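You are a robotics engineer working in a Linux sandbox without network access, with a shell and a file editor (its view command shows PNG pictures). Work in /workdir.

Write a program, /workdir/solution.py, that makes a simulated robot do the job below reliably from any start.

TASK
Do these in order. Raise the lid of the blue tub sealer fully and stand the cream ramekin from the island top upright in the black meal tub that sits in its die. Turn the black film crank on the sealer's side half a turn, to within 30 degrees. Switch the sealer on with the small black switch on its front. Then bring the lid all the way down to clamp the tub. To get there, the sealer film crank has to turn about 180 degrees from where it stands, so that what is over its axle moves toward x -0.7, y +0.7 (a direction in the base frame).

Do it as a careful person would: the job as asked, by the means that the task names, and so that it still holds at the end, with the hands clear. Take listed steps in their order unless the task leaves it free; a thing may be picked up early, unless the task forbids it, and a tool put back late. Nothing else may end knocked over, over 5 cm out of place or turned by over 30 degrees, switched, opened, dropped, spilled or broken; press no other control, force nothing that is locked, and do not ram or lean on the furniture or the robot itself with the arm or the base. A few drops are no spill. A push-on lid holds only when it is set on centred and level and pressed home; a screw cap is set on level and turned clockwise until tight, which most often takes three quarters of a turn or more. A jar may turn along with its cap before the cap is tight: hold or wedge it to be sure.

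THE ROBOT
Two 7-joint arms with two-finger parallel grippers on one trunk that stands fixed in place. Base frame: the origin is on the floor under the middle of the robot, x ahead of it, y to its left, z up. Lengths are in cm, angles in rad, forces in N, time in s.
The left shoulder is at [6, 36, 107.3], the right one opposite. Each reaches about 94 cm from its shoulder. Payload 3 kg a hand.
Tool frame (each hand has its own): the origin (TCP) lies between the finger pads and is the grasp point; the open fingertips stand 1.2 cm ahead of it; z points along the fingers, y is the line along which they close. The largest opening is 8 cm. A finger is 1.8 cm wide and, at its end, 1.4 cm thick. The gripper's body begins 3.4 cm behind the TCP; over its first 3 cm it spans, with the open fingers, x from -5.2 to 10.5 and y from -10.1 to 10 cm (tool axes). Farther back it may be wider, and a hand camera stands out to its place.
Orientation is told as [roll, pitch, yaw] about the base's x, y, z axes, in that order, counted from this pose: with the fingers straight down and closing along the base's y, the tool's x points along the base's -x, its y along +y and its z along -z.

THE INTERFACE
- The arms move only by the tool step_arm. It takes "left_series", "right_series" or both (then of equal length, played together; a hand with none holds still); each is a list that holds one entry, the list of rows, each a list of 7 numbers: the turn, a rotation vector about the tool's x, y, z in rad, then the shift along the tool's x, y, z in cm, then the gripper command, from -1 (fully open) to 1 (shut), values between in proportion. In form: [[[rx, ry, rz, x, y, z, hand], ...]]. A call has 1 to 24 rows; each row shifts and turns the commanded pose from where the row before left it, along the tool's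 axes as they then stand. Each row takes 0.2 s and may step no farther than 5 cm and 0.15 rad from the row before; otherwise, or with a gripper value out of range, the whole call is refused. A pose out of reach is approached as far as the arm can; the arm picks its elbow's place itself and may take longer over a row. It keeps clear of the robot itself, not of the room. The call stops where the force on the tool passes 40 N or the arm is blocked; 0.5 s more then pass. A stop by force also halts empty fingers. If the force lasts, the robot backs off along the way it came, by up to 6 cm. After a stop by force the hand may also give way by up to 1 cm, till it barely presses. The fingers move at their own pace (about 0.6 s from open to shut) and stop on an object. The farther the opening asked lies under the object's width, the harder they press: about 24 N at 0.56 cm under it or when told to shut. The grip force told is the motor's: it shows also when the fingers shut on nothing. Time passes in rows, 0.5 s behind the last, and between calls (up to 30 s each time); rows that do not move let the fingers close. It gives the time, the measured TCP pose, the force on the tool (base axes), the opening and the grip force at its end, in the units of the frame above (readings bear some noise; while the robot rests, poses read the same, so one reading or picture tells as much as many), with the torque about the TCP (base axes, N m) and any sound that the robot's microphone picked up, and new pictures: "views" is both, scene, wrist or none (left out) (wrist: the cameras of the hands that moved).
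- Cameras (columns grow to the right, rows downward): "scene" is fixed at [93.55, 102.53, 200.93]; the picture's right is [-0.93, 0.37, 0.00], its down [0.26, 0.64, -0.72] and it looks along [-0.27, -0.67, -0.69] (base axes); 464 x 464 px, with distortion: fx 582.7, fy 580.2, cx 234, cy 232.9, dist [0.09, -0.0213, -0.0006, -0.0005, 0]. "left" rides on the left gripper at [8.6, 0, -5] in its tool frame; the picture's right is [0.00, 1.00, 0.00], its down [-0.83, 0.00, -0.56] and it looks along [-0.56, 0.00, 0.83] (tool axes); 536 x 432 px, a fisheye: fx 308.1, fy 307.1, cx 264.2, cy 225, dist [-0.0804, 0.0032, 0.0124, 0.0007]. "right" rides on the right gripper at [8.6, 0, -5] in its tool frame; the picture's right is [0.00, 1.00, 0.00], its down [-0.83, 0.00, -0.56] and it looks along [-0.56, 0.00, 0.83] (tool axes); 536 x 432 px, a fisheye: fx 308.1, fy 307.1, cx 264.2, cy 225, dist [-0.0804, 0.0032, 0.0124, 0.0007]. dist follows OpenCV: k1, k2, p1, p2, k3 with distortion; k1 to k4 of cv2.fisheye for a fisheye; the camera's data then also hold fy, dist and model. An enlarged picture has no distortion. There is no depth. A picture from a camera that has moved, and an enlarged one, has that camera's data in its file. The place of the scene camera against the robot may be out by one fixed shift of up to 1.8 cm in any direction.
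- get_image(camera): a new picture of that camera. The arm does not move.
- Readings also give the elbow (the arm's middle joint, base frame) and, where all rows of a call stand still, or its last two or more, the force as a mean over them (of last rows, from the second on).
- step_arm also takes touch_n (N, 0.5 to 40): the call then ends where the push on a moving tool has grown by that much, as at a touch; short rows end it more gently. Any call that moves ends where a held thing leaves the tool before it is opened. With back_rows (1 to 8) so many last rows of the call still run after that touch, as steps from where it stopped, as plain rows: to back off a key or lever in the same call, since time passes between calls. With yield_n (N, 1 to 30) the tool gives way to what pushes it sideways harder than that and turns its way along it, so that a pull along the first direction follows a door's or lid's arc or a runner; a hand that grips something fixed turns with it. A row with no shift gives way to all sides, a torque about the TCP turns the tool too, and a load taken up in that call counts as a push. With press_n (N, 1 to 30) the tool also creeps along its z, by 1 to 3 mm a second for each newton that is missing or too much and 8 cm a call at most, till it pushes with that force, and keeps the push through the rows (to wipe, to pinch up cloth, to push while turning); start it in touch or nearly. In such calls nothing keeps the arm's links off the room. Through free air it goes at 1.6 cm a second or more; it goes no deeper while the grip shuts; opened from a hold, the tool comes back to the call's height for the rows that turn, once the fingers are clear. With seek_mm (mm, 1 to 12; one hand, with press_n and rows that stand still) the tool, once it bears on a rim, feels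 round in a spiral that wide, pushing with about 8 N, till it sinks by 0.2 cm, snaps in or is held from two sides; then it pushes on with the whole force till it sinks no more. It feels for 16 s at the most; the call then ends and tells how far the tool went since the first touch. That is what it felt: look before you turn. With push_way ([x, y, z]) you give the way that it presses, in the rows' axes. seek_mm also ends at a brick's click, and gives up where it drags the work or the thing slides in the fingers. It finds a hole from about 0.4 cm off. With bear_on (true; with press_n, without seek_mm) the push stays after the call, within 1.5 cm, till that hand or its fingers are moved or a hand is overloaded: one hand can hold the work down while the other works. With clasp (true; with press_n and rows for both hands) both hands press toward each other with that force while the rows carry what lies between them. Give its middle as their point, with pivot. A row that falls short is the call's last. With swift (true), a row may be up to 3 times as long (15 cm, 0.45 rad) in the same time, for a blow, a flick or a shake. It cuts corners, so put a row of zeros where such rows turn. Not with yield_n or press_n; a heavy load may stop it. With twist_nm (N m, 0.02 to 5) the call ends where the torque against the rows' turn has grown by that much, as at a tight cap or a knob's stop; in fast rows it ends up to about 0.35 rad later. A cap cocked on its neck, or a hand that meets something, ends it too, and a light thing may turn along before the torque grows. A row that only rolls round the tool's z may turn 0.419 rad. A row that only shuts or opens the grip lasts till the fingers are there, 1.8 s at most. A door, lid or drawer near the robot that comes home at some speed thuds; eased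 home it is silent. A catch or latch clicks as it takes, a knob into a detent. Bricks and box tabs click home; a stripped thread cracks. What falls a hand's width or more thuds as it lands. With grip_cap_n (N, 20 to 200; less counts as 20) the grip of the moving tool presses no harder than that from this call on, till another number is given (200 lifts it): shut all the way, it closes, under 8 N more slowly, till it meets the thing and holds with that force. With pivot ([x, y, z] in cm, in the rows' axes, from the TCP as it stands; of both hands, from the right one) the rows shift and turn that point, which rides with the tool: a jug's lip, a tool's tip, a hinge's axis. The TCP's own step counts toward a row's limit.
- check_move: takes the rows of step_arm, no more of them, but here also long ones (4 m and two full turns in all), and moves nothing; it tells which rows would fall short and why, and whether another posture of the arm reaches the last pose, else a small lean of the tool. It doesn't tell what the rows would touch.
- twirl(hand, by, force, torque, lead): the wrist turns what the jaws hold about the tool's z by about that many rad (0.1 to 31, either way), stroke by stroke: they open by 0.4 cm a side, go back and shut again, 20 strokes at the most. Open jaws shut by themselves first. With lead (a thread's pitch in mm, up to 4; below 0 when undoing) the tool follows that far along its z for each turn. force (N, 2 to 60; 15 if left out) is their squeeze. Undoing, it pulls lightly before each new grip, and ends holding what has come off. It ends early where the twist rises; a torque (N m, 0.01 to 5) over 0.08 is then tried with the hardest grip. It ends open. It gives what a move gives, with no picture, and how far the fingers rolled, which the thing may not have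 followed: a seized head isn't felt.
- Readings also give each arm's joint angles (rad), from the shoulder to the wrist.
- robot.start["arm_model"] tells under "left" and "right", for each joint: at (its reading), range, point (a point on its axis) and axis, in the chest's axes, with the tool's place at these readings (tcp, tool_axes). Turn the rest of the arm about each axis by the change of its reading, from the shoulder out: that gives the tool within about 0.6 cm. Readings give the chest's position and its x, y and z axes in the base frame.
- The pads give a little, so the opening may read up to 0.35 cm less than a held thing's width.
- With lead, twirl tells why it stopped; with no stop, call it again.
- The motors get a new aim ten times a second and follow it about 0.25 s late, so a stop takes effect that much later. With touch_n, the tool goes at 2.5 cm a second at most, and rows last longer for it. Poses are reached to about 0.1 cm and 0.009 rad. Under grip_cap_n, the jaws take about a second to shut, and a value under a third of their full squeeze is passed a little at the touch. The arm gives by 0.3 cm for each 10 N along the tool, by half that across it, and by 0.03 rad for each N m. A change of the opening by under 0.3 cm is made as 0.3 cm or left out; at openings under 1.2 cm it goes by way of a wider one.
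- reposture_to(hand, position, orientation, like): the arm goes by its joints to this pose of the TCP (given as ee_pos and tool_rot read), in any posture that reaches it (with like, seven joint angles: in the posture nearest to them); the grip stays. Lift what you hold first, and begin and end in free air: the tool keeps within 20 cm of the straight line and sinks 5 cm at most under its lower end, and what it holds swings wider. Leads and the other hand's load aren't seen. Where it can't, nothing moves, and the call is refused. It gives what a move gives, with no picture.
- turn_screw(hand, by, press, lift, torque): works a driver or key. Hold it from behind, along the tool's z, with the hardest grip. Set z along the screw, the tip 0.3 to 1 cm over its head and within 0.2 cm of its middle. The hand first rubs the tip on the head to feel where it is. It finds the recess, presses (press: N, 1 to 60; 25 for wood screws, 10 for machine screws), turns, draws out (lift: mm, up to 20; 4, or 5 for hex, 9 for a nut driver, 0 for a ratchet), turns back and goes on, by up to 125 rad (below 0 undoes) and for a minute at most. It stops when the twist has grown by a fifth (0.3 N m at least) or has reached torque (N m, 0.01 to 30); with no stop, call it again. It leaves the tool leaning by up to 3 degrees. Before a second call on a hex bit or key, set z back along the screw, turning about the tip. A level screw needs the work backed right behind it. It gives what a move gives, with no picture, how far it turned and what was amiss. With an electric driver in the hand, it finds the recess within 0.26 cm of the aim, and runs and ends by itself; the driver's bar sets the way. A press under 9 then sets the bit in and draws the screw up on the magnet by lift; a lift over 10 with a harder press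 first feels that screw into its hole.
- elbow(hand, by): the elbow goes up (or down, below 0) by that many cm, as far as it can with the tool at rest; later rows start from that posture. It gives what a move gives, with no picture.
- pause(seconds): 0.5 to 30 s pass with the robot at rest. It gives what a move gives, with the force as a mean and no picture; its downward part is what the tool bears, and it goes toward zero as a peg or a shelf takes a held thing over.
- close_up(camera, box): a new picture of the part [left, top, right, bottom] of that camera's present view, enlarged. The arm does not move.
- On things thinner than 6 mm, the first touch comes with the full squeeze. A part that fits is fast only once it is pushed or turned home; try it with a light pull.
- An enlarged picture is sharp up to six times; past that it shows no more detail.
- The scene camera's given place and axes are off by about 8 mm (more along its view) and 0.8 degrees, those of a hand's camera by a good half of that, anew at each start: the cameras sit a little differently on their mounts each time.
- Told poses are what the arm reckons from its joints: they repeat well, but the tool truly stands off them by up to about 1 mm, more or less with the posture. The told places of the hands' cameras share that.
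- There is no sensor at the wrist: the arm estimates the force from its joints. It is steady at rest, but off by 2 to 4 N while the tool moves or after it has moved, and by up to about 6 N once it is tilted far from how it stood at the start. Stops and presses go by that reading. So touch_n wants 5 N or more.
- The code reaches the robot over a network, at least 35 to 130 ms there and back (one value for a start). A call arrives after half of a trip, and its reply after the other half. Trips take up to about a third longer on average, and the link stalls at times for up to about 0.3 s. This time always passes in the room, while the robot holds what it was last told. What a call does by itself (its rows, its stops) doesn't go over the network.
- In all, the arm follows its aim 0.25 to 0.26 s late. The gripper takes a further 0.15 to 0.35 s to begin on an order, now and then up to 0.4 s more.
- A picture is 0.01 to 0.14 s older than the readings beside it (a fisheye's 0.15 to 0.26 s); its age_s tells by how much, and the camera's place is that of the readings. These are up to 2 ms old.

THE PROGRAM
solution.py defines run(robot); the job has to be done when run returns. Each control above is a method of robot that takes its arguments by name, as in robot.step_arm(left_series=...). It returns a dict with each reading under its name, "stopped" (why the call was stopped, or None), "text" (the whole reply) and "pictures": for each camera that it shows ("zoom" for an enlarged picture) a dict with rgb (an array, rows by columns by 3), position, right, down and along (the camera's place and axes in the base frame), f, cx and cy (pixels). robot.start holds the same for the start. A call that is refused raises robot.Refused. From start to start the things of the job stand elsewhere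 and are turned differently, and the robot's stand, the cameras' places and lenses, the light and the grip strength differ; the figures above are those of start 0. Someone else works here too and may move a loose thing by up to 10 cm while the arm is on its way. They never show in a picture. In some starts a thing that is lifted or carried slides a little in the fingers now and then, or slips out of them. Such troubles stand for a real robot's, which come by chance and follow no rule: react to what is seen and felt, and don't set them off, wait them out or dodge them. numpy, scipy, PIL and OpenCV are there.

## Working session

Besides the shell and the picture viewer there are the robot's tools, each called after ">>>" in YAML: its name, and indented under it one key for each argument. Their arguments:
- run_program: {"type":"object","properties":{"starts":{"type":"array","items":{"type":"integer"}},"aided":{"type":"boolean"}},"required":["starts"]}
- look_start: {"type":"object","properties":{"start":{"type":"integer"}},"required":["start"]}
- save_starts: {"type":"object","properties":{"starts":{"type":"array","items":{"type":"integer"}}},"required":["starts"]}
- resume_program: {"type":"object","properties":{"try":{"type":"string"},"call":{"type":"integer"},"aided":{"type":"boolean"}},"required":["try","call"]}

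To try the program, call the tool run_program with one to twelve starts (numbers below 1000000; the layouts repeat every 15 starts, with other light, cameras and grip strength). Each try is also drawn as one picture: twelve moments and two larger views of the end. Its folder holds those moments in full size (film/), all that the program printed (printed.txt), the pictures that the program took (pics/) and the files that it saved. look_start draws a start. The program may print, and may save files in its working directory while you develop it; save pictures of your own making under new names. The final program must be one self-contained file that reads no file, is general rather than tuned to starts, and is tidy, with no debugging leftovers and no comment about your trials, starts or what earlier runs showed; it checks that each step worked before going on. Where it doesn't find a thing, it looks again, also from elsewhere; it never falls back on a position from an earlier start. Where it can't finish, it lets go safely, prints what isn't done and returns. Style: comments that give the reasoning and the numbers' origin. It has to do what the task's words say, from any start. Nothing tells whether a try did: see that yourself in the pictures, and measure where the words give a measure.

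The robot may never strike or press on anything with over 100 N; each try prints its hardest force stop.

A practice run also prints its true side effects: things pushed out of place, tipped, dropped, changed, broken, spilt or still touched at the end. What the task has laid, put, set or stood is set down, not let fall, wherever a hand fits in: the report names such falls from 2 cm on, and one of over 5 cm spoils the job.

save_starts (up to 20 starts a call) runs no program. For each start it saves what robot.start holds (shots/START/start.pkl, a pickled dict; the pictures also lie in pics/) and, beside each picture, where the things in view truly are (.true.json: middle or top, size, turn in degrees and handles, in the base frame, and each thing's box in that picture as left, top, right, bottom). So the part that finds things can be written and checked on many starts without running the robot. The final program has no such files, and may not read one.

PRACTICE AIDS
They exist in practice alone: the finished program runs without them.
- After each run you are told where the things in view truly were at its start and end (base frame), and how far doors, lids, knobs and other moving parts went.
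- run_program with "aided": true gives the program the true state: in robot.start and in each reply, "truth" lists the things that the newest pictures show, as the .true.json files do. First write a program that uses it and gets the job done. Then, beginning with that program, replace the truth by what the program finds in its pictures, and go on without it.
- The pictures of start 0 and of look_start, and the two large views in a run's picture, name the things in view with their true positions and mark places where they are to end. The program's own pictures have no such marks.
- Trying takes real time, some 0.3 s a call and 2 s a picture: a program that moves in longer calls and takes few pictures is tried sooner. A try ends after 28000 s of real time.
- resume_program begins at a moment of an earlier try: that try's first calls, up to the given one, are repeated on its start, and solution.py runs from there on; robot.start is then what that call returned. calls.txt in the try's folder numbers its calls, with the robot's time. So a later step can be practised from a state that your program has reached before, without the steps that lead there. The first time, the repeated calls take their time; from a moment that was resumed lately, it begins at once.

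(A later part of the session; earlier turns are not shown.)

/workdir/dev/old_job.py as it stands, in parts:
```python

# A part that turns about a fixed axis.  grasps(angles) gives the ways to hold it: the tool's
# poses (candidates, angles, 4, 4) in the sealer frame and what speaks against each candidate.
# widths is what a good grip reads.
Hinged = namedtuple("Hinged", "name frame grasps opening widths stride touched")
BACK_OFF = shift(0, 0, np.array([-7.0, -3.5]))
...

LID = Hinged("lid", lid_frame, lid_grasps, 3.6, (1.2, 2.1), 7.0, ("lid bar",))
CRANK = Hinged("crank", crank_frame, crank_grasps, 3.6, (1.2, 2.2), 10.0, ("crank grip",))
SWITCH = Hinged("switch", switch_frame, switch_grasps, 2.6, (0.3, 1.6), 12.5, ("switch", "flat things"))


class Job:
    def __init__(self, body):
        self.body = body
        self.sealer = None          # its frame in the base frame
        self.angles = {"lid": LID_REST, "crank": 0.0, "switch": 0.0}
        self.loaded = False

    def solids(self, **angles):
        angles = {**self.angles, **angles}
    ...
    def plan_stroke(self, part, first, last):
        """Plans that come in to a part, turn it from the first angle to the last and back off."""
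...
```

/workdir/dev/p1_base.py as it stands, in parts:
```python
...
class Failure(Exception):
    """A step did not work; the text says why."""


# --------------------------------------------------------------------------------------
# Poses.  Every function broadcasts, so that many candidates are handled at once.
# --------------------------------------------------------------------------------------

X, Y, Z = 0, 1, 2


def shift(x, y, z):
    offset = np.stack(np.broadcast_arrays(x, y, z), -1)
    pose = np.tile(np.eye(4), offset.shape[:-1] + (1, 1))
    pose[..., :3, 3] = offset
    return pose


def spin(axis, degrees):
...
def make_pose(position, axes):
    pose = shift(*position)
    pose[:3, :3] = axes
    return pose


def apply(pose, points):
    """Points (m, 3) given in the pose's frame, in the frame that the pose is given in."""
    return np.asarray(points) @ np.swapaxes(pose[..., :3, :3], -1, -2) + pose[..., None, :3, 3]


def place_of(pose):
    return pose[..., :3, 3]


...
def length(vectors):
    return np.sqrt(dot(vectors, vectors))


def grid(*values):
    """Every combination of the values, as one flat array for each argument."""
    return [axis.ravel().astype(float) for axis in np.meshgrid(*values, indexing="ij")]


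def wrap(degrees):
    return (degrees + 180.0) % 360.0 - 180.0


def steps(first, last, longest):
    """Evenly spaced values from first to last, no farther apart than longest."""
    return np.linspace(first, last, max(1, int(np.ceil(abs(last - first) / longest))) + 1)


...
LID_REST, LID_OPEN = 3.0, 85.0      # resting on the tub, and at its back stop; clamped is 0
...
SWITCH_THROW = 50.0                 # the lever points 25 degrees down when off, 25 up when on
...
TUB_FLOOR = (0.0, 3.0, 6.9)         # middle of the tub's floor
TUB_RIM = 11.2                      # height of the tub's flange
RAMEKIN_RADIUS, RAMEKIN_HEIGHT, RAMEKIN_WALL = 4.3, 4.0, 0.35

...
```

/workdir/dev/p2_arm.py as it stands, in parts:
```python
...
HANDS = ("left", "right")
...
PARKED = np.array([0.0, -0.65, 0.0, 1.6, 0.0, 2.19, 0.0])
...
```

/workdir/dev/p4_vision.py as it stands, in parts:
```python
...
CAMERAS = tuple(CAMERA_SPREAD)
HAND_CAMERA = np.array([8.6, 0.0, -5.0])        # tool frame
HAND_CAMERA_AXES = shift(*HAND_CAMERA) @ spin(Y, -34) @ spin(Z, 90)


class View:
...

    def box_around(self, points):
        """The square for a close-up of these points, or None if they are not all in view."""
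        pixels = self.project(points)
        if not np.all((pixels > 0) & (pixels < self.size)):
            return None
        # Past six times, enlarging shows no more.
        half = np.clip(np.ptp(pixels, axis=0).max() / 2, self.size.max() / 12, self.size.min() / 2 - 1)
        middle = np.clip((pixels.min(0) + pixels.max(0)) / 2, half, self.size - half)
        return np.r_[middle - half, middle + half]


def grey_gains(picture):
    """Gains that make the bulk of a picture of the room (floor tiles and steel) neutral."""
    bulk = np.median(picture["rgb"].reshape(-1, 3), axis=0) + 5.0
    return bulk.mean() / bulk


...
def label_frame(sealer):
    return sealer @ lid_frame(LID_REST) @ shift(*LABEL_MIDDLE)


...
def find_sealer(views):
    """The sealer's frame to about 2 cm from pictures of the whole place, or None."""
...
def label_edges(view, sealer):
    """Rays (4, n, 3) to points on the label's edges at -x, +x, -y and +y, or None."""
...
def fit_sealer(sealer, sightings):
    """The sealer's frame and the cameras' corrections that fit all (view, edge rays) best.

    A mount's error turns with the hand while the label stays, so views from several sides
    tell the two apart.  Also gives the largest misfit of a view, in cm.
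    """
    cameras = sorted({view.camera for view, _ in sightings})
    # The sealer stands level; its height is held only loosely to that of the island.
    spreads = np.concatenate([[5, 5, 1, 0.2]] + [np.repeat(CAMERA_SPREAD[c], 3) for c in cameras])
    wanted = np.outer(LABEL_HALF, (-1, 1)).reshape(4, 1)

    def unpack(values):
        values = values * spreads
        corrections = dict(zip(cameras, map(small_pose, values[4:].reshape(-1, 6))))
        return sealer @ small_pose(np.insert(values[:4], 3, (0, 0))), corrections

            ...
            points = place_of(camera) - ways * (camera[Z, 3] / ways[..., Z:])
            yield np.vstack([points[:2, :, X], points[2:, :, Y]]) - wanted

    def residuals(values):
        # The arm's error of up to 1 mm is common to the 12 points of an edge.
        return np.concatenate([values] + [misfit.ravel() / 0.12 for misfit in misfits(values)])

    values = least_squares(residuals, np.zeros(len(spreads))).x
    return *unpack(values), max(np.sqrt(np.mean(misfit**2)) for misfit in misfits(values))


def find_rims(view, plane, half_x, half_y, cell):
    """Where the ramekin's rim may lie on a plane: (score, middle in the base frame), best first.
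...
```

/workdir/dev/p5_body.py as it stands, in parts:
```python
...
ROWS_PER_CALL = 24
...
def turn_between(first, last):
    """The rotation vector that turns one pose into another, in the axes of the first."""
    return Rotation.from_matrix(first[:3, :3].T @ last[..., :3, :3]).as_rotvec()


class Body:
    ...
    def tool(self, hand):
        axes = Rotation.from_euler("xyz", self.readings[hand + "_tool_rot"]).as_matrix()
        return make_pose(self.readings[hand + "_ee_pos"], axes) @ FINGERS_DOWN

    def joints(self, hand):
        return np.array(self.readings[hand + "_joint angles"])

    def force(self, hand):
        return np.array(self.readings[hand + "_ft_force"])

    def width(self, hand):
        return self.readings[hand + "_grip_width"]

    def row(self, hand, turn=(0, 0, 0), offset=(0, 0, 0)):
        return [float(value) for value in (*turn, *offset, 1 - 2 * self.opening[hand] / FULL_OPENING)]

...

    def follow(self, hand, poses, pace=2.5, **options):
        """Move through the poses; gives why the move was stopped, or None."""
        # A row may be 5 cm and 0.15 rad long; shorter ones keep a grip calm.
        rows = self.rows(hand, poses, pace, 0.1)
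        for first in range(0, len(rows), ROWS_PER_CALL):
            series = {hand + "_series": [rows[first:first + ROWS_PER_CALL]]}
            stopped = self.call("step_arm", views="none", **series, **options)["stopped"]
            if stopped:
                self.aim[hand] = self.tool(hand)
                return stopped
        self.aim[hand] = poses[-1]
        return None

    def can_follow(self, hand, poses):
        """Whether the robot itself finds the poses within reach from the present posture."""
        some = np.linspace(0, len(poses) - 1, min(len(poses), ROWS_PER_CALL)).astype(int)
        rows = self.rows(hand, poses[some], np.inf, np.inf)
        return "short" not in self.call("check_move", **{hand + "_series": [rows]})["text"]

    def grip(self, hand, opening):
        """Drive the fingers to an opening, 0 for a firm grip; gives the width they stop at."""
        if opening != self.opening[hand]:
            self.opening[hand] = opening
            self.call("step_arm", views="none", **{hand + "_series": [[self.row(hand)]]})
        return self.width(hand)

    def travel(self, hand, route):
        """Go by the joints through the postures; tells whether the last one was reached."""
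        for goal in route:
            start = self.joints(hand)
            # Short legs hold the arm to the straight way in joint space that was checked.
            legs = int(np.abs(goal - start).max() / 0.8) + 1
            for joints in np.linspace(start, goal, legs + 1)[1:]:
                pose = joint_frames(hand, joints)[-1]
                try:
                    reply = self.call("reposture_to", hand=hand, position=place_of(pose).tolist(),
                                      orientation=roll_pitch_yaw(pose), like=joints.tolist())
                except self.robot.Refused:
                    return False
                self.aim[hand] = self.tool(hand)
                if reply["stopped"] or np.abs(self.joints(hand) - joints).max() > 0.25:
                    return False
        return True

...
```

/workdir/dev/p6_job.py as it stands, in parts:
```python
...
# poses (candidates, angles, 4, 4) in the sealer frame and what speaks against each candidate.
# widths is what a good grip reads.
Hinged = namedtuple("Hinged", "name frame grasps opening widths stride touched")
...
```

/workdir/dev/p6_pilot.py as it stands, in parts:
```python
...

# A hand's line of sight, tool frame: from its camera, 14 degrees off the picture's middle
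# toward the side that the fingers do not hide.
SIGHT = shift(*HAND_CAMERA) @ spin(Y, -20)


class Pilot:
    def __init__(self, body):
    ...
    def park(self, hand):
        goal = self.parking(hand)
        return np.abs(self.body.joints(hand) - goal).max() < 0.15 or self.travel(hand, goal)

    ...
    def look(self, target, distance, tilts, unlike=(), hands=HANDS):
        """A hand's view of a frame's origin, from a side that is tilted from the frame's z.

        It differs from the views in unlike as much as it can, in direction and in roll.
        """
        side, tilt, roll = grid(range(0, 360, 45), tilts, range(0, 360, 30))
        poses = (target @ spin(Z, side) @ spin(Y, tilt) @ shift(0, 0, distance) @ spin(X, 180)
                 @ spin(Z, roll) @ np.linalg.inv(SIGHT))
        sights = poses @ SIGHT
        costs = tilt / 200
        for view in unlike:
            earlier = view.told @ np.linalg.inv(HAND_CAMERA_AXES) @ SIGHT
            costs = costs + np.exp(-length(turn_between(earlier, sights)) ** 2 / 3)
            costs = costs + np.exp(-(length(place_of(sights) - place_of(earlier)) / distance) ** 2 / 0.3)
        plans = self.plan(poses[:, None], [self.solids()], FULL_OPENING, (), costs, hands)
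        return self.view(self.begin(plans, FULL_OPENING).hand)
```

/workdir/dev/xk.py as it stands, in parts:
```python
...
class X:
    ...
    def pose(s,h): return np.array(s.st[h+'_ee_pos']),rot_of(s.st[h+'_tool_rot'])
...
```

```bash
cd /workdir/dev; python3 - <<'E'
s=open('p4_vision.py').read()
s=s.replace('''    return *unpack(values), max(np.sqrt(np.mean(misfit**2)) for misfit in misfits(values))''','''    return *unpack(values), [np.sqrt(np.mean(misfit**2)) for misfit in misfits(values)]''')
s=s.replace('Also gives the largest misfit of a view, in cm.','Also gives the misfit of each view, in cm.')
a=s.index('    def box_around'); b=s.index('def grey_gains')
s=s[:a].rstrip()+'\n\n\n'+s[b:]
s=s.replace('''HAND_CAMERA = np.array([8.6, 0.0, -5.0])        # tool frame
HAND_CAMERA_AXES = shift(*HAND_CAMERA) @ spin(Y, -34) @ spin(Z, 90)
''','''HAND_CAMERA = shift(8.6, 0, -5) @ spin(Y, -34) @ spin(Z, 90)        # tool frame
''')
open('p4_vision.py','w').write(s)
s=open('p6_pilot.py').read()
s=s.replace('''# A hand's line of sight, tool frame: from its camera, 14 degrees off the picture's middle
# toward the side that the fingers do not hide.
SIGHT = shift(*HAND_CAMERA) @ spin(Y, -20)


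''','\n')
a=s.index('        poses = (target @'); b=s.index('        plans = self.plan(poses')
s=s[:a]+'''        # The fingers hide the picture's foot, so the target is put 14 degrees over its middle.
        cameras = (target @ spin(Z, side) @ spin(Y, tilt) @ shift(0, 0, distance) @ spin(Z, roll)
                   @ spin(X, 180 - 14))
        poses = cameras @ np.linalg.inv(HAND_CAMERA)
        costs = tilt / 200
        for view in unlike:
            turned = length(turn_between(view.told, cameras))
            moved = length(place_of(cameras) - place_of(view.told)) / distance
            costs = costs + np.exp(-turned**2 / 3) + np.exp(-moved**2 / 0.3)
'''+s[b:]
open('p6_pilot.py','w').write(s)
old=open('old_job.py').read()
parts=old[old.index('# A part that turns'):old.index('class Job')]
open('p7_parts.py','w').write('''

# --------------------------------------------------------------------------------------
# Working the lid, the crank and the switch.
# --------------------------------------------------------------------------------------

'''+parts+'''def plan_stroke(pilot, part, first, last):
    """Plans that come in to a part, turn it from the first angle to the last and back off."""
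    angles = steps(first, last, part.stride)
    arc, costs = part.grasps(angles)
    arc = pilot.sealer @ arc
    paths = np.concatenate([arc[:, :1] @ BACK_OFF, arc, arc[:, -1:] @ BACK_OFF[::-1]], 1)
    scenes = [pilot.solids(**{part.name: angle}) for angle in np.pad(angles, 2, "edge")]
    return pilot.plan(paths, scenes, part.opening, part.touched, costs)


def split_turn(pilot, part, goal):
    """The angles at which the strokes of a turn end; the parts stay put between strokes.

    A turn is rated by its worst stroke, less 0.3 for each new grip.  It is split at its
    quarters only where one stroke leaves little room: scores near 2 mean room everywhere.
    """
    marks = np.linspace(pilot.angles[part.name], goal, 5)

    @cache
    def score(first, last):
        plans = plan_stroke(pilot, part, marks[first], marks[last])
        return plans[0].score if plans else -np.inf

    best, best_ends = -np.inf, None
    for pauses in (pauses for count in range(4) for pauses in combinations((2, 1, 3), count)):
        if best > 2.1 - 0.3 * len(pauses):
            break
        ends = sorted([*pauses, 4])
        worst = min(map(score, [0] + ends, ends)) - 0.3 * len(pauses)
        if worst > best:
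            best, best_ends = worst, marks[ends]
    if best_ends is None:
        raise Failure(f"neither arm reaches the {part.name}")
    return best_ends


class Stroke:
    """One grip on a hinged part."""

    def __init__(self, pilot, part, last):
        self.pilot, self.body, self.part = pilot, pilot.body, part
        self.first = self.aim = pilot.angles[part.name]
        self.plan = pilot.begin(plan_stroke(pilot, part, self.first, last), part.opening)
        self.hand = self.plan.hand
        self.clicks = self.body.clicks

    def arc(self, angles):
        return self.pilot.sealer @ self.part.grasps(np.r_[self.first, angles])[0][self.plan.choice, 1:]

    def holds(self):
        low, high = self.part.widths
        return low < self.body.width(self.hand) < high

    def take(self):
        if self.body.follow(self.hand, self.plan.path[1:3], touch_n=10):
            raise Miss(f"the hand met something on its way to the {self.part.name}")
        self.body.grip(self.hand, 0)
        if not self.holds():
            raise Miss(f"the fingers missed the {self.part.name}")

    def turn_to(self, angle, pace, **options):
        """Follow the part's arc and note where the part is; gives why that stopped, or None."""
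        angles = steps(self.aim, angle, self.part.stride)[1:]
        stopped = self.body.follow(self.hand, self.arc(angles), pace, **options)
        if not self.holds():
            raise Miss(f"the {self.part.name} slipped from the fingers")
        # The arm gives under load, so the part's angle is read from the measured pose.
        near = steps(min(self.first, angle) - 5, max(self.first, angle) + 5, self.part.stride / 30)
        apart = length(place_of(self.arc(near)) - place_of(self.body.tool(self.hand)))
        self.pilot.angles[self.part.name] = near[np.argmin(apart)]
        self.aim = near[np.argmin(apart)] if stopped else angle
        return stopped

    def push_till_click(self, last, stride):
        """Aim ever farther past where the part sticks, so that the force grows step by step."""
        for angle in steps(self.aim, last, stride)[1:]:
            if self.body.clicks > self.clicks or self.turn_to(angle, 0.25):
                break

    def release(self):
        here = self.body.tool(self.hand)
        self.body.follow(self.hand, [here])         # takes the strain off the part
        self.body.grip(self.hand, self.part.opening)
        self.body.follow(self.hand, here @ BACK_OFF[::-1])


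def turn_part(pilot, part, goal, finish=None):
    """Turn a part to the goal; finish, if given, goes on from there with the same grip."""
    for last in split_turn(pilot, part, goal):
        stroke = Stroke(pilot, part, last)
        try:
            stroke.take()
            for angle in steps(stroke.first, last, 45)[1:]:
                if stroke.turn_to(angle, part.pace):
                    raise Miss(f"the {part.name} would not move on")
            if finish and last == goal:
                finish(stroke)
        finally:
            stroke.release()
''')
s=open('p7_parts.py').read()
s=s.replace('"name frame grasps opening widths stride touched"','"name grasps opening widths stride pace touched"')
s=s.replace('lid_frame, lid_grasps, 3.6, (1.2, 2.1), 7.0,','lid_grasps, 3.6, (1.2, 2.1), 7.0, 2.0,').replace('crank_frame, crank_grasps, 3.6, (1.2, 2.2), 10.0,','crank_grasps, 3.6, (1.2, 2.2), 10.0, 0.7,').replace('switch_frame, switch_grasps, 2.6, (0.3, 1.6), 12.5,','switch_grasps, 2.6, (0.3, 1.6), 12.5, 0.25,')
open('p7_parts.py','w').write(s)
s=open('p1_base.py').read()
s=s.replace('''    """A step did not work; the text says why."""
''','''    """A step did not work; the text says why."""


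class Miss(Failure):
    """An attempt did not work, but another one may."""
''')
open('p1_base.py','w').write(s)
E
cat > p8_ramekin.py <<'E'


# --------------------------------------------------------------------------------------
# The ramekin.  It is wider than the jaws open, so it is pinched by its wall.
# --------------------------------------------------------------------------------------

PINCH_OPENING = 2.6             # leaves 1 cm on either side of the wall
PINCH_WIDTHS = (0.12, 0.9)      # what a grip on the wall reads
CLEAR_RIM = 0.55                # a rim seen from close by scores 0.7 to 0.9
# Where the poses of a carry's path lie.
HOVER, ABOVE, PINCH, OVER_TUB, SET_DOWN = 0, 2, 3, 17, 20


def carry_paths(pilot, rim):
    """Paths that pinch the wall, lift the ramekin over the die, set it down and rise."""
    pick, place, lean, flip = grid(range(0, 360, 30), [45, 68, 90, 112, 135, 225, 248, 270, 292, 315],
                                   [-20, 0, 20], [0, 180])
    turn = wrap(place - pick)
    pick, turn, lean, flip = (a[np.abs(turn) < 140] for a in (pick, turn, lean, flip))
    hold = (shift(0, RAMEKIN_RADIUS - RAMEKIN_WALL / 2, RAMEKIN_HEIGHT) @ spin(X, -RAMEKIN_TAPER)
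            @ shift(0, 0, -1.1) @ spin(Y, 180 + lean) @ spin(Z, flip))
    start = apply(np.linalg.inv(pilot.sealer), [rim])[0] - (0, 0, RAMEKIN_HEIGHT)
    high = TUB_RIM + 3
    share = np.r_[np.zeros(7), np.linspace(0, 1, 11), np.ones(6)]
    height = np.r_[start[Z] + np.array([10, 7, 3.5, 0]), np.linspace(start[Z], high, 5)[1:-1],
                   np.full(11, high), TUB_FLOOR[Z] + np.array([4, 1.5, 0, 3, 6, 10])]
    way = start + share[:, None] * (TUB_FLOOR - start)
    paths = (pilot.sealer @ shift(way[:, X], way[:, Y], height)
             @ spin(Z, pick[:, None] + turn[:, None] * share) @ hold[:, None])
    return paths, 0.2 * (lean / 20) ** 2 + 0.3 * np.cos(np.radians(pick + turn)) ** 2


def plan_carry(pilot, rim):
    paths, costs = carry_paths(pilot, rim)
    solids = pilot.solids()
    solids.pop("ramekin", None)
    return pilot.plan(paths, [solids] * paths.shape[1], PINCH_OPENING,
                      ("flat things", "die", "tub flange"), costs)


def rim_near(pilot, hand, rim, reach):
    """The middle of the rim as a hand's camera sees it near where it is expected, or None."""
    rims = find_rims(pilot.view(hand), shift(*rim), reach, reach, 0.1)
    note("rims", [(round(s, 2), np.round(m, 1)) for s, m in rims[:2]])
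    return rims[0][1] if rims and rims[0][0] > CLEAR_RIM else None


def search_island(pilot, earlier):
    """The likeliest place of the rim, from a new view of the free part of the island."""
    plane = pilot.sealer @ shift(0, 38, RAMEKIN_HEIGHT)
    earlier.append(pilot.look(plane, 40, (0, 15, 30), earlier))
    rims = find_rims(earlier[-1], plane, 24, 26, 0.2)
    note("search", [(round(s, 2), np.round(m, 1)) for s, m in rims[:3]])
    if not rims:
        raise Miss("the ramekin was not found")
    return rims[0][1]


def pick_up(pilot, rim):
    """Pinch the ramekin, which may be moved until the last moment; gives hand and path."""
    body = pilot.body
    for _ in range(4):
        plan = pilot.begin(plan_carry(pilot, rim), PINCH_OPENING)
        seen = rim_near(pilot, plan.hand, rim, 12)
        if seen is None:
            raise Miss("the ramekin is not where it was seen")
        moved, rim = length(seen - rim), seen
        if moved > 2:
            continue
        path = carry_paths(pilot, rim)[0][plan.choice]
        if not body.follow(plan.hand, path[:ABOVE + 1], touch_n=8):
            seen = rim_near(pilot, plan.hand, rim, 1.0)
            if not body.follow(plan.hand, [path[PINCH]], 0.5, touch_n=6):
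                if PINCH_WIDTHS[0] < body.grip(plan.hand, 0) < PINCH_WIDTHS[1]:
                    return plan.hand, path
        body.grip(plan.hand, PINCH_OPENING)
        body.follow(plan.hand, path[ABOVE::-1])
        rim = rim_near(pilot, plan.hand, rim, 12)
        if rim is None:
            break
    raise Miss("the fingers missed the ramekin")


def carry(pilot, hand, path):
    body = pilot.body
    try:
        for a, b in ((PINCH + 1, PINCH + 2), (PINCH + 2, PINCH + 5), (PINCH + 5, OVER_TUB + 1)):
            stopped = body.follow(hand, path[a:b], 2.0)
            pilot.view(hand)
            if stopped or body.width(hand) < PINCH_WIDTHS[0]:
                raise Miss("the ramekin slipped from the fingers")
        if not body.follow(hand, path[OVER_TUB + 1:SET_DOWN], 0.5, touch_n=6):
            body.follow(hand, [shift(0, 0, -1.5) @ path[SET_DOWN]], 0.2, touch_n=6)
        pilot.view(hand)
    finally:
        body.grip(hand, PINCH_OPENING)
        here = body.tool(hand)
        body.follow(hand, [shift(0, 0, 10) @ here])
    tub = apply(pilot.sealer, [TUB_FLOOR])[0] + (0, 0, RAMEKIN_HEIGHT)
    if rim_near(pilot, hand, tub, 3) is None:
        raise Miss("the ramekin does not stand in the tub")
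E
cat > p9_job.py <<'E'


# --------------------------------------------------------------------------------------
# The job.
# --------------------------------------------------------------------------------------

def locate_sealer(pilot):
    views = [pilot.view(camera, picture) for camera, picture in pilot.first_pictures.items()]
    pilot.sealer = find_sealer(views)
    for turn in (0.0, -0.9, 0.9):
        if pilot.sealer is None:
            for hand in HANDS:
                pilot.travel(hand, PARKED + turn * np.eye(7)[0])
            views = [pilot.view(camera) for camera in CAMERAS]
            pilot.sealer = find_sealer(views)
    if pilot.sealer is None:
        raise Failure("the sealer was not found")

    close, hands = [], HANDS
    for _ in range(7):
        close.append(pilot.look(label_frame(pilot.sealer), 26, (10, 25, 40), close, hands))
        hands = [close[-1].camera]
        pilot.sealer = find_sealer(views + close)
        sightings = [(view, label_edges(view, pilot.sealer)) for view in views + close]
        sightings = [(view, rays) for view, rays in sightings if rays is not None]
        while sum(view in close for view, _ in sightings) >= 3:
            sealer, corrections, misfits = fit_sealer(pilot.sealer, sightings)
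            note("fit", np.round(misfits, 2))
            if max(misfits) < 0.15:
                pilot.sealer, pilot.doubt = sealer, 0.0
                pilot.corrections.update(corrections)
                return
            del sightings[np.argmax(misfits)]
    raise Failure("the views of the sealer do not agree")


def raise_lid(pilot):
    def feel_for_stop(stroke):
        if not stroke.turn_to(LID_OPEN + 3, 0.2, touch_n=7):
            raise Miss("the lid's back stop was not felt")

    turn_part(pilot, LID, LID_OPEN - 2, feel_for_stop)
    survey(pilot, "lid")


def load_ramekin(pilot):
    views = []
    for _ in range(4):
        try:
            carry(pilot, *pick_up(pilot, search_island(pilot, views)))
            pilot.loaded = True
            return
        except Miss as miss:
            note("MISS", miss)
    raise Failure("no")


def wind_film(pilot):
    turn_part(pilot, CRANK, 180)
    survey(pilot, "crank")


def switch_on(pilot):
    def snap(stroke):
        stroke.push_till_click(SWITCH_THROW + 25, 5)

    turn_part(pilot, SWITCH, SWITCH_THROW, snap)
    survey(pilot, "switch")


def clamp_lid(pilot):
    def clamp(stroke):
        stroke.push_till_click(-3, 0.5)

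    turn_part(pilot, LID, LID_REST, clamp)
    survey(pilot, "clamp")


def run(robot):
    pilot = Pilot(Body(robot))
    for step in (locate_sealer, raise_lid, load_ramekin, wind_film, switch_on, clamp_lid):
        try:
            step(pilot)
        except Failure as failure:
            print("FAILED", step.__name__, failure)
            return
    for hand in HANDS:
        pilot.park(hand)
E
cat > dbg.py <<'E'


import pickle
_log=open('log.txt','w'); _P=[None]
def note(*a): print(*a,file=_log,flush=True)
def survey(pilot,tag):
    V=[pilot.view(c) for c in CAMERAS]
    if tag=='crank': V.append(pilot.look(pilot.sealer@shift(-15,-13.7,9)@spin(Y,-70),25,(0,15,30,45)))
    if tag in('switch','clamp','lid'): V.append(pilot.look(pilot.sealer@shift(-3,15,3.5)@spin(X,-50),24,(0,15,30)))
    for v in V: v.rgb=v.rgb.clip(0,255).astype(np.uint8)
    pickle.dump((pilot.sealer,dict(pilot.angles),{h:pilot.body.joints(h) for h in HANDS},[v.__dict__ for v in V]),open(tag+'.pkl','wb'))
_call=Body.call
def call(self,control,**k):
    _P.append(1)
    try: r=_call(self,control,**k)
    except self.robot.Refused as e: note(len(_P)-1,'REFUSED',control,e); raise
    if control in('step_arm','reposture_to'):
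        h=k.get('hand') or ('left' if 'left_series' in k else 'right')
        ex=[l for l in r['text'].split('\n') if not l.startswith(('left_','right_','chest','t:','left joints','right joints'))]
        S=_P[0].sealer if _P[0].sealer is not None else np.eye(4)
        if control=='step_arm' or ex: note(len(_P)-1,control[:4],h[0],'t',r['t'],'at',np.round(place_of(np.linalg.inv(S)@self.tool(h)),2),'F',np.round(S[:3,:3].T@self.force(h),1),'w',self.width(h),[e[:110] for e in ex] or '')
    elif control=='check_move':
        if 'short' in r['text']: note(len(_P)-1,r['text'][:200])
    elif 'truth' in r:
        note(len(_P)-1,'pic',k['camera'],[(np.round(apply(np.linalg.inv(_P[0].sealer),[t['centre']])[0],1),t['tilt']) for t in r['truth'] if t['name']=='ramekin' and _P[0].sealer is not None])
    else: note(len(_P)-1,'pic',k['camera'])
    return r
Body.call=call
_init=Pilot.__init__
def init(self,b): _P[0]=self; _init(self,b)
Pilot.__init__=init
_begin=Pilot.begin
def begin(self,plans,opening):
    p=_begin(self,plans,opening); note('BEGIN',p.hand,'score',round(p.score,2),'best',round(plans[0].score,2),'choice',p.choice,'len',len(p.path),{k:round(v,1) for k,v in self.angles.items()}); return p
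Pilot.begin=begin
E
cat > mk.sh <<'E'
cd /workdir/dev; cat p1_base.py p2_arm.py p3_plan.py p4_vision.py p5_body.py p6_pilot.py p7_parts.py p8_ramekin.py p9_job.py $@ > ../solution.py
E
sed -i 's/^RAMEKIN_RADIUS, RAMEKIN_HEIGHT, RAMEKIN_WALL = 4.3, 4.0, 0.35/&\nRAMEKIN_TAPER = 8.0                 # its wall leans outward/' p1_base.py; sh mk.sh dbg.py; cd /tmp; python3 -c "
import sys; sys.path.insert(0,'/workdir'); import solution"; python3 -m pyflakes /workdir/solution.py 2>&1 | head
```

```text
python3.13: No module named pyflakes
```

>>> run_program:
  starts: [4,0]
  aided: true

```text
start 4: the program ran to its end; ended at 106 s after 77 calls; force stops 0; side effects: none; picture: runs/010_start4/film.png
truly, at the start (base frame, cm): sealer lid middle [30.7, -69.7, 101.6], turned to 3.0 degrees (shut 0.0, open 85.0); ramekin middle [36.8, -42.3, 90.0], turned -135.0 degrees; sealer film crank middle [18.6, -80.4, 97.2], turned to -0.0 degrees (shut 0.0, open 360.0); tub sealer power switch middle [47.7, -66.8, 90.9], turned to -0.0 degrees (shut 0.0, open 50.0)
truly, at the end (base frame, cm): sealer lid middle [23.5, -76.9, 113.0], turned to 85.0 degrees (shut 0.0, open 85.0); ramekin middle [31.8, -69.1, 96.9], turned 158.0 degrees; meal tub middle [31.1, -69.3, 96.7], turned -45.0 degrees; sealer film crank middle [18.8, -80.3, 97.0], turned to 79.3 degrees (shut 0.0, open 360.0); tub sealer power switch middle [47.7, -66.8, 90.9], turned to -0.0 degrees (shut 0.0, open 50.0); fork drawer middle [30.1, -76.3, 71.0], slid to 0.0 (shut 0.0, open 38.4)
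truly, parts that move: sealer lid turns from 0 (shut) to 85 (open) degrees: 3 at the start, 2.8 to 85 on the way, 85 at the end; sealer film crank turns from 0 (shut) to 360 (open) degrees: -0 at the start, -0 to 79.5 on the way, 79.3 at the end; tub sealer power switch turns from 0 (shut) to 50 (open) degrees: -0 at the start, -0 to -0 on the way, -0 at the end; label printer print button slides from 0 (shut) to 5 (open) mm: -0 at the start, -0 to -0 on the way, -0 at the end; spray bottle trigger turns from 0 (shut) to 20 (open) degrees: -0 at the start, -0 to -0 on the way, -0 at the end; printer roll cover turns from 0 (shut) to 95 (open) degrees: -0 at the start, -0 to -0 on the way, -0 at the end; thermometer switch slides from 0 (shut) to 12 (open) mm: 0 at the start, 0 to 0 on the way, 0 at the end; label printer power switch turns from 0 (shut) to 50 (open) degrees: -0 at the start, -0 to -0 on the way, -0 at the end
FAILED wind_film found no clear way for either arm

start 0: the program ran to its end; ended at 62 s after 41 calls; force stops 1, the hardest at 40 N; side effects: none; picture: runs/010_start0/film.png
truly, at the start (base frame, cm): sealer lid middle [83.9, 23.6, 101.6], turned to 3.0 degrees (shut 0.0, open 85.0); ramekin middle [68.0, 31.6, 90.0], turned 170.0 degrees; sealer film crank middle [94.6, 11.6, 97.2], turned to -0.0 degrees (shut 0.0, open 360.0); tub sealer power switch middle [81.0, 40.6, 90.9], turned to -0.0 degrees (shut 0.0, open 50.0)
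truly, at the end (base frame, cm): sealer lid middle [85.9, 21.6, 109.1], turned to 43.3 degrees (shut 0.0, open 85.0); ramekin middle [68.0, 31.6, 90.0], turned 170.0 degrees; meal tub middle [83.4, 24.0, 96.7], turned 45.0 degrees; sealer film crank middle [94.6, 11.6, 97.2], turned to -0.0 degrees (shut 0.0, open 360.0); tub sealer power switch middle [81.0, 40.6, 90.9], turned to -0.0 degrees (shut 0.0, open 50.0); probe thermometer middle [66.0, 43.9, 89.1], turned -135.0 degrees; thermometer switch middle [73.5, 51.4, 90.7], slid to 0.0 (shut 0.0, open 1.2); sponge middle [90.9, 43.5, 89.8]; label printer print button middle [101.3, 40.8, 94.5], slid to -0.0 (shut 0.0, open 0.5); spray bottle trigger middle [107.6, 54.3, 110.5], turned to -0.0 degrees (shut 0.0, open 20.0)
truly, parts that move: sealer lid turns from 0 (shut) to 85 (open) degrees: 3 at the start, 3 to 43.4 on the way, 43.3 at the end; sealer film crank turns from 0 (shut) to 360 (open) degrees: -0 at the start, -0 to -0 on the way, -0 at the end; tub sealer power switch turns from 0 (shut) to 50 (open) degrees: -0 at the start, -0 to -0 on the way, -0 at the end; label printer print button slides from 0 (shut) to 5 (open) mm: -0 at the start, -0 to -0 on the way, -0 at the end; printer roll cover turns from 0 (shut) to 95 (open) degrees: -0 at the start, -0 to -0 on the way, -0 at the end; spray bottle trigger turns from 0 (shut) to 20 (open) degrees: -0 at the start, -0 to -0 on the way, -0 at the end; thermometer switch slides from 0 (shut) to 12 (open) mm: 0 at the start, 0 to 0 on the way, 0 at the end; label printer power switch turns from 0 (shut) to 50 (open) degrees: -0 at the start, -0 to -0 on the way, -0 at the end
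FAILED raise_lid the lid would not move on
```

```bash
cd /workdir/runs; cat 010_start4/log.txt | sed 's/np.float[0-9]*//g; s/array//g' | cut -c1-250; echo; cat 010_start0/log.txt | cut -c1-300
```

```text
BEGIN right score 2.9 best 2.9 choice 119 len 1 {'lid': 3.0, 'crank': 0.0, 'switch': 0.0}
6 pic right [(([-15.,  26.,   2.]), 0)]
BEGIN right score 2.49 best 2.49 choice 287 len 1 {'lid': 3.0, 'crank': 0.0, 'switch': 0.0}
12 pic right [(([-15.1,  26.2,   2. ]), 0)]
BEGIN right score 1.82 best 1.82 choice 66 len 1 {'lid': 3.0, 'crank': 0.0, 'switch': 0.0}
16 pic right [(([-15.,  26.,   2.]), 0)]
fit [0.02 0.04 0.01 0.02 0.01]
20 step r t 26.6 at [ 2.   23.33 17.16] F [-0.5 -2.   0.9] w 3.56 
BEGIN right score 2.61 best 2.61 choice 244 len 17 {'lid': 3.0, 'crank': 0.0, 'switch': 0.0}
21 step r t 30.0 at [ 1.98 16.68 15.03] F [-0.1  0.   1.3] w 3.56 
22 step r t 31.1 at [ 1.99 16.67 15.01] F [-0.1 -0.2  1.1] w 1.59 
23 step r t 34.1 at [ 1.95  9.65 31.44] F [-0.3  0.6 -9.3] w 1.59 
24 step r t 37.1 at [ 1.89 -6.13 39.46] F [-4.9  3.7 -7.2] w 1.59 
25 step r t 39.5 at [ 1.88 -7.33 39.6 ] F [-3.2  3.  -8.5] w 1.59 ['stopped in row 9 (right hand): the force on the tool changed by as much as was asked; the commanded pose now l']
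26 step r t 40.2 at [ 1.88 -7.33 39.6 ] F [-6.   2.6 -6.2] w 1.59 
27 step r t 42.2 at [ 1.88 -7.33 39.61] F [-1.  -2.1  1.5] w 3.59 
28 step r t 43.6 at [ 2.06 -8.7  46.25] F [ 0.4 -1.4 -0.2] w 3.59 
29 pic scene [(([-15.,  26.,   2.]), 0)]
30 pic left [(([-15.,  26.,   2.]), 0)]
31 pic right [(([-15.,  26.,   2.]), 0)]
35 step r t 48.8 at [-7.58 24.64 17.45] F [-0.1 -1.3  1.8] w 7.96 
BEGIN right score 2.92 best 2.92 choice 45 len 1 {'lid': (85.5), 'crank': 0.0, 'switch': 0.0}
36 pic right [(([-15.,  26.,   2.]), 0)]
BEGIN right score 2.96 best 2.96 choice 114 len 1 {'lid': (85.5), 'crank': 0.0, 'switch': 0.0}
39 pic right [(([-15.,  26.,   2.]), 0)]
search [((0.89), ([ 36.9, -42.5,  92. ])), ((0.32), ([ 48.9, -60.3,  92. ])), ((0.3), ([ 39.3, -30.2,  92. ]))]
46 step r t 60.8 at [-12.71  29.32  12.94] F [ 1.1 -1.2  0.4] w 2.57 
BEGIN right score 2.03 best 2.03 choice 548 len 24 {'lid': (85.5), 'crank': 0.0, 'switch': 0.0}
47 pic right [(([-15.,  26.,   2.]), 0)]
rims [((0.83), ([ 36.9, -42.3,  92. ])), ((0.33), ([ 32.9, -54.1,  92. ]))]
48 step r t 64.2 at [-12.99  29.5    6.43] F [ 0.8 -2.5  2.7] w 2.57 
49 pic right [(([-15.,  26.,   2.]), 0)]
rims [((0.68), ([ 37. , -42.3,  92. ]))]
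50 step r t 66.5 at [-12.93  29.55   2.97] F [ 0.3 -1.9  1.1] w 2.57 
51 step r t 67.7 at [-12.93  29.56   2.97] F [ 0.6 -1.6  1.3] w 0.31 
52 step r t 68.6 at [-12.93  29.49   6.54] F [ 1.5 -1.6 -1.4] w 0.31 
53 pic right [(([-15. ,  26.5,   5.7]), 1)]
54 step r t 70.5 at [-12.94  29.5   17.21] F [ 0.7 -1.1  0.6] w 0.31 
55 pic right [(([-15. ,  26.5,  16.4]), 1)]
56 step r t 75.1 at [ 4.08  3.01 17.07] F [-0.9 -1.2 -0.6] w 0.31 
57 pic right [(([ 0.4,  3.3, 16.2]), 2)]
58 step r t 78.4 at [ 4.06  3.03 11.27] F [-0.1 -1.3 -0.4] w 0.31 
59 step r t 80.9 at [4.1  3.06 9.86] F [ 0.2 -1.1  2.2] w 0.31 ['stopped in row 10 (right hand): the force on the tool changed by as much as was asked; the commanded pose now ']
60 pic right [(([0.4, 3.4, 9. ]), 2)]
61 step r t 82.2 at [4.1  3.06 9.86] F [-0.  -1.1  2.6] w 2.63 
62 step r t 83.7 at [ 4.08  3.05 19.84] F [-0.1 -2.   1. ] w 2.63 
63 pic right [(([0.4, 3.4, 8.9]), 0)]
rims [((0.86), ([ 31.8, -69.1,  98.9]))]
70 step r t 93.8 at [-21.76 -19.57  10.86] F [ 2.  -3.   2.6] w 3.61 
BEGIN right score 0.98 best 0.98 choice 259 len 14 {'lid': (85.5), 'crank': 0.0, 'switch': 0.0}
71 step r t 97.2 at [-18.12 -13.62  12.46] F [ 2.1 -2.8  1.4] w 3.61 
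72 step r t 98.3 at [-18.18 -13.68  12.48] F [ 1.8 -2.5  3.5] w 1.77 
73 step r t 99.9 at [-18.15 -11.5   11.73] F [ 1.9 -7.9 17.4] w 1.77 
74 step r t 101.6 at [-18.19  -9.96   9.36] F [ 0.8 10.2 16.7] w 1.77 
75 step r t 102.4 at [-18.19  -9.96   9.37] F [-1.3 -2.   1.9] w 1.77 
76 step r t 103.6 at [-18.17  -9.95   9.41] F [ 1.9 -1.5  1.2] w 3.59 
77 step r t 105.7 at [-21.55 -15.16  12.45] F [ 1.8 -0.8  2.6] w 3.59 

BEGIN left score 2.78 best 2.78 choice 78 len 1 {'lid': 3.0, 'crank': 0.0, 'switch': 0.0}
8 pic left [(array([-8.6, 20.8,  2. ]), 0)]
BEGIN left score 2.38 best 2.38 choice 178 len 1 {'lid': 3.0, 'crank': 0.0, 'switch': 0.0}
15 pic left [(array([-6. , 19.2,  2. ]), 0)]
BEGIN left score 1.6 best 1.6 choice 105 len 1 {'lid': 3.0, 'crank': 0.0, 'switch': 0.0}
20 pic left [(array([-5.3, 19.1,  2. ]), 0)]
fit [0.03 0.05 0.04 0.02 0.02 0.01]
25 step l t 34.6 at [ 2.01 23.36 17.16] F [0.2 0.6 0.6] w 3.61 
BEGIN left score 2.54 best 2.54 choice 245 len 11 {'lid': 3.0, 'crank': 0.0, 'switch': 0.0}
26 step l t 38.0 at [ 1.96 16.65 14.94] F [ 0.2  0.5 -0.5] w 3.61 
27 step l t 40.0 at [ 1.95 16.7  14.89] F [-0.4  0.9 -3.5] w 1.58 
28 step l t 43.0 at [ 1.95  9.77 31.15] F [-5.5 10.  -6. ] w 1.58 
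29 step l t 43.8 at [ 1.95  9.76 31.16] F [-1.8  4.8 -4.5] w 1.58 
30 step l t 46.6 at [ 1.96  9.77 31.04] F [-0.   1.3  0.9] w 3.59 
31 step l t 48.0 at [ 2.13 13.35 37.1 ] F [ 0.3 -0.4 -0.7] w 3.59 
BEGIN left score 2.19 best 2.19 choice 37 len 11 {'lid': np.float64(42.7), 'crank': 0.0, 'switch': 0.0}
36 step l t 56.5 at [-1.92  9.71 31.36] F [0.4 1.6 0.2] w 3.59 
37 step l t 57.6 at [-1.93  9.71 31.1 ] F [0.1 1.4 0.8] w 1.58 ['stops so far: 1, the hardest at 40 N', 'stopped in row 1 (left hand): the force on the tool passed its limit at 40 N (the readings are from after the ']
38 step l t 58.6 at [-1.95  9.1  31.37] F [ 2.1 -2.8  0.9] w 1.61 ['stops so far: 1, the hardest at 40 N', 'stopped in row 2 (left hand): the held thing left the tool; the commanded pose is now the measured one']
39 step l t 59.4 at [-1.95  9.11 31.36] F [ 1.6 -2.1  0.8] w 1.61 ['stops so far: 1, the hardest at 40 N']
40 step l t 60.6 at [-2.01  9.27 31.42] F [1.1 0.8 1.5] w 3.61 ['stops so far: 1, the hardest at 40 N']
41 step l t 62.0 at [-3.8  16.   31.42] F [ 1.2 -0.4  1.1] w 3.61 ['stops so far: 1, the hardest at 40 N']
```

```bash
cd /workdir/dev; python3 - <<'E'
s=open('p5_body.py').read()
a=s.index('    def follow'); b=s.index('    def can_follow')
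s=s[:a]+'''    def step(self, hand, rows, **options):
        """Play the rows; gives why they were stopped, or None."""
        for first in range(0, len(rows), ROWS_PER_CALL):
            series = {hand + "_series": [rows[first:first + ROWS_PER_CALL]]}
            stopped = self.call("step_arm", views="none", **series, **options)["stopped"]
            if stopped:
                self.aim[hand] = self.tool(hand)
                return stopped
        return None

    def follow(self, hand, poses, pace=2.5, **options):
        """Move through the poses; gives why the move was stopped, or None."""
        # A row may be 5 cm and 0.15 rad long; shorter ones keep a grip calm.
        rows = self.rows(hand, poses, pace, 0.1)
        self.aim[hand] = poses[-1]
        return self.step(hand, rows, **options)

'''+s[b:]
a=s.index('    def grip'); b=s.index('    def travel')
s=s[:a]+'''    def grip(self, hand, *openings):
        """Drive the fingers through the openings, 0 for a firm grip; gives why they were stopped."""
        rows = []
        for opening in openings:
            if opening != self.opening[hand]:
                self.opening[hand] = opening
                rows.append(self.row(hand))
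        return self.step(hand, rows)

'''+s[b:]
open('p5_body.py','w').write(s)

s=open('p7_parts.py').read()
s=s.replace('''def split_turn(pilot, part, goal):
    """The angles at which the strokes of a turn end; the parts stay put between strokes.

    A turn is rated by its worst stroke, less 0.3 for each new grip.''','''def next_pause(pilot, part, goal):
    """The angle at which the next stroke toward the goal ends; the parts stay put when let go.

    A turn is rated by its worst stroke, less 0.2 for each new grip.''')
s=s.replace('''    best, best_ends = -np.inf, None
''','''    best, pause = -np.inf, None
''').replace('2.1 - 0.3 * len','2.0 - 0.2 * len').replace('- 0.3 * len','- 0.2 * len').replace('best, best_ends = worst, marks[ends]','best, pause = worst, marks[ends[0]]').replace('if best_ends is None','if pause is None').replace('return best_ends','return pause')
s=s.replace('''        self.clicks = self.body.clicks

    def arc(self, angles):
        return self.pilot.sealer @ self.part.grasps(np.r_[self.first, angles])[0][self.plan.choice, 1:]
''','''        self.clicks = self.body.clicks
        self.sealer = pilot.sealer

    def arc(self, angles):
        return self.sealer @ self.part.grasps(np.r_[self.first, angles])[0][self.plan.choice, 1:]
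''')
s=s.replace('''        self.body.grip(self.hand, 0)
        if not self.holds():
            raise Miss(f"the fingers missed the {self.part.name}")
''','''        # At full speed the finger that comes first would jolt the arm, so the last of the
        # way is closed in the smallest steps that the gripper makes.
        before = place_of(self.body.tool(self.hand))
        stopped = self.body.grip(self.hand, *(self.part.width + np.arange(1.2, -0.1, -0.4)), 0)
        if stopped or not self.holds():
            raise Miss(f"the fingers missed the {self.part.name}")
        # The part has drawn the hand onto its true place; the whole arc is off by as much.
        self.sealer = shift(*place_of(self.body.tool(self.hand)) - before) @ self.sealer
''')
s=s.replace('''        low, high = self.part.widths
        return low < self.body.width(self.hand) < high
''','''        return abs(self.body.width(self.hand) - self.part.width) < 0.5
''')
s=s.replace('opening widths stride','opening width stride').replace('(1.2, 2.1)','1.6').replace('(1.2, 2.2)','1.8').replace('(0.3, 1.6)','1.2').replace('# widths is what','# width is what')
a=s.index('def turn_part')
s=s[:a]+'''def turn_part(pilot, part, goal, finish=None):
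    """Turn a part to the goal; finish, if given, goes on from there with the same grip."""
    for _ in range(10):
        last = next_pause(pilot, part, goal)
        stroke = Stroke(pilot, part, last)
        try:
            stroke.take()
            for angle in steps(stroke.first, last, 45)[1:]:
                if stroke.turn_to(angle, part.pace):
                    raise Miss(f"the {part.name} would not move on")
            if last == goal:
                return finish and finish(stroke)
        finally:
            stroke.release()
    raise Miss(f"the {part.name} does not follow the hand")
'''
open('p7_parts.py','w').write(s)

s=open('p8_ramekin.py').read()
s=s.replace('''                if PINCH_WIDTHS[0] < body.grip(plan.hand, 0) < PINCH_WIDTHS[1]:''','''                body.grip(plan.hand, 0)
                if PINCH_WIDTHS[0] < body.width(plan.hand) < PINCH_WIDTHS[1]:''')
s=s.replace('''(shift(0, RAMEKIN_RADIUS - RAMEKIN_WALL / 2, RAMEKIN_HEIGHT) @ spin(X, -RAMEKIN_TAPER)
            @ shift(0, 0, -1.1) @ spin(Y''','''(shift(0, 3.75, 2.9) @ spin(X, -RAMEKIN_TAPER)
            @ spin(Y''')
open('p8_ramekin.py','w').write(s)
s=open('dbg.py').read()
s=s.replace("not l.startswith(('left_'","not l.startswith(('stops so','left_'")
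s+='''_locate=locate_sealer
def locate_sealer(pilot):
    _locate(pilot)
    for t in pilot.body.robot.start.get('truth',[]):
        if t['name']=='sealer lid':
            u=np.array(t['axis'],float); u/=np.linalg.norm(u); v=np.cross([0,0,1],u); o=np.array(t['pivot'])+9.2*v; o[2]-=13.5
            D=np.linalg.inv(make_pose(o,np.c_[u,v,[0,0,1]]))@pilot.sealer; note('sealer error',np.round(np.r_[D[:3,3],np.degrees(np.arctan2(D[1,0],D[0,0]))],2))
'''
s=s.replace("def note(*a): print(*a,file=_log,flush=True)","import re\ndef note(*a): print(re.sub(r'np.float\\d+|array','',' '.join(map(str,a))),file=_log,flush=True)")
open('dbg.py','w').write(s)
E
sh mk.sh dbg.py
```

```text
(no output)
```

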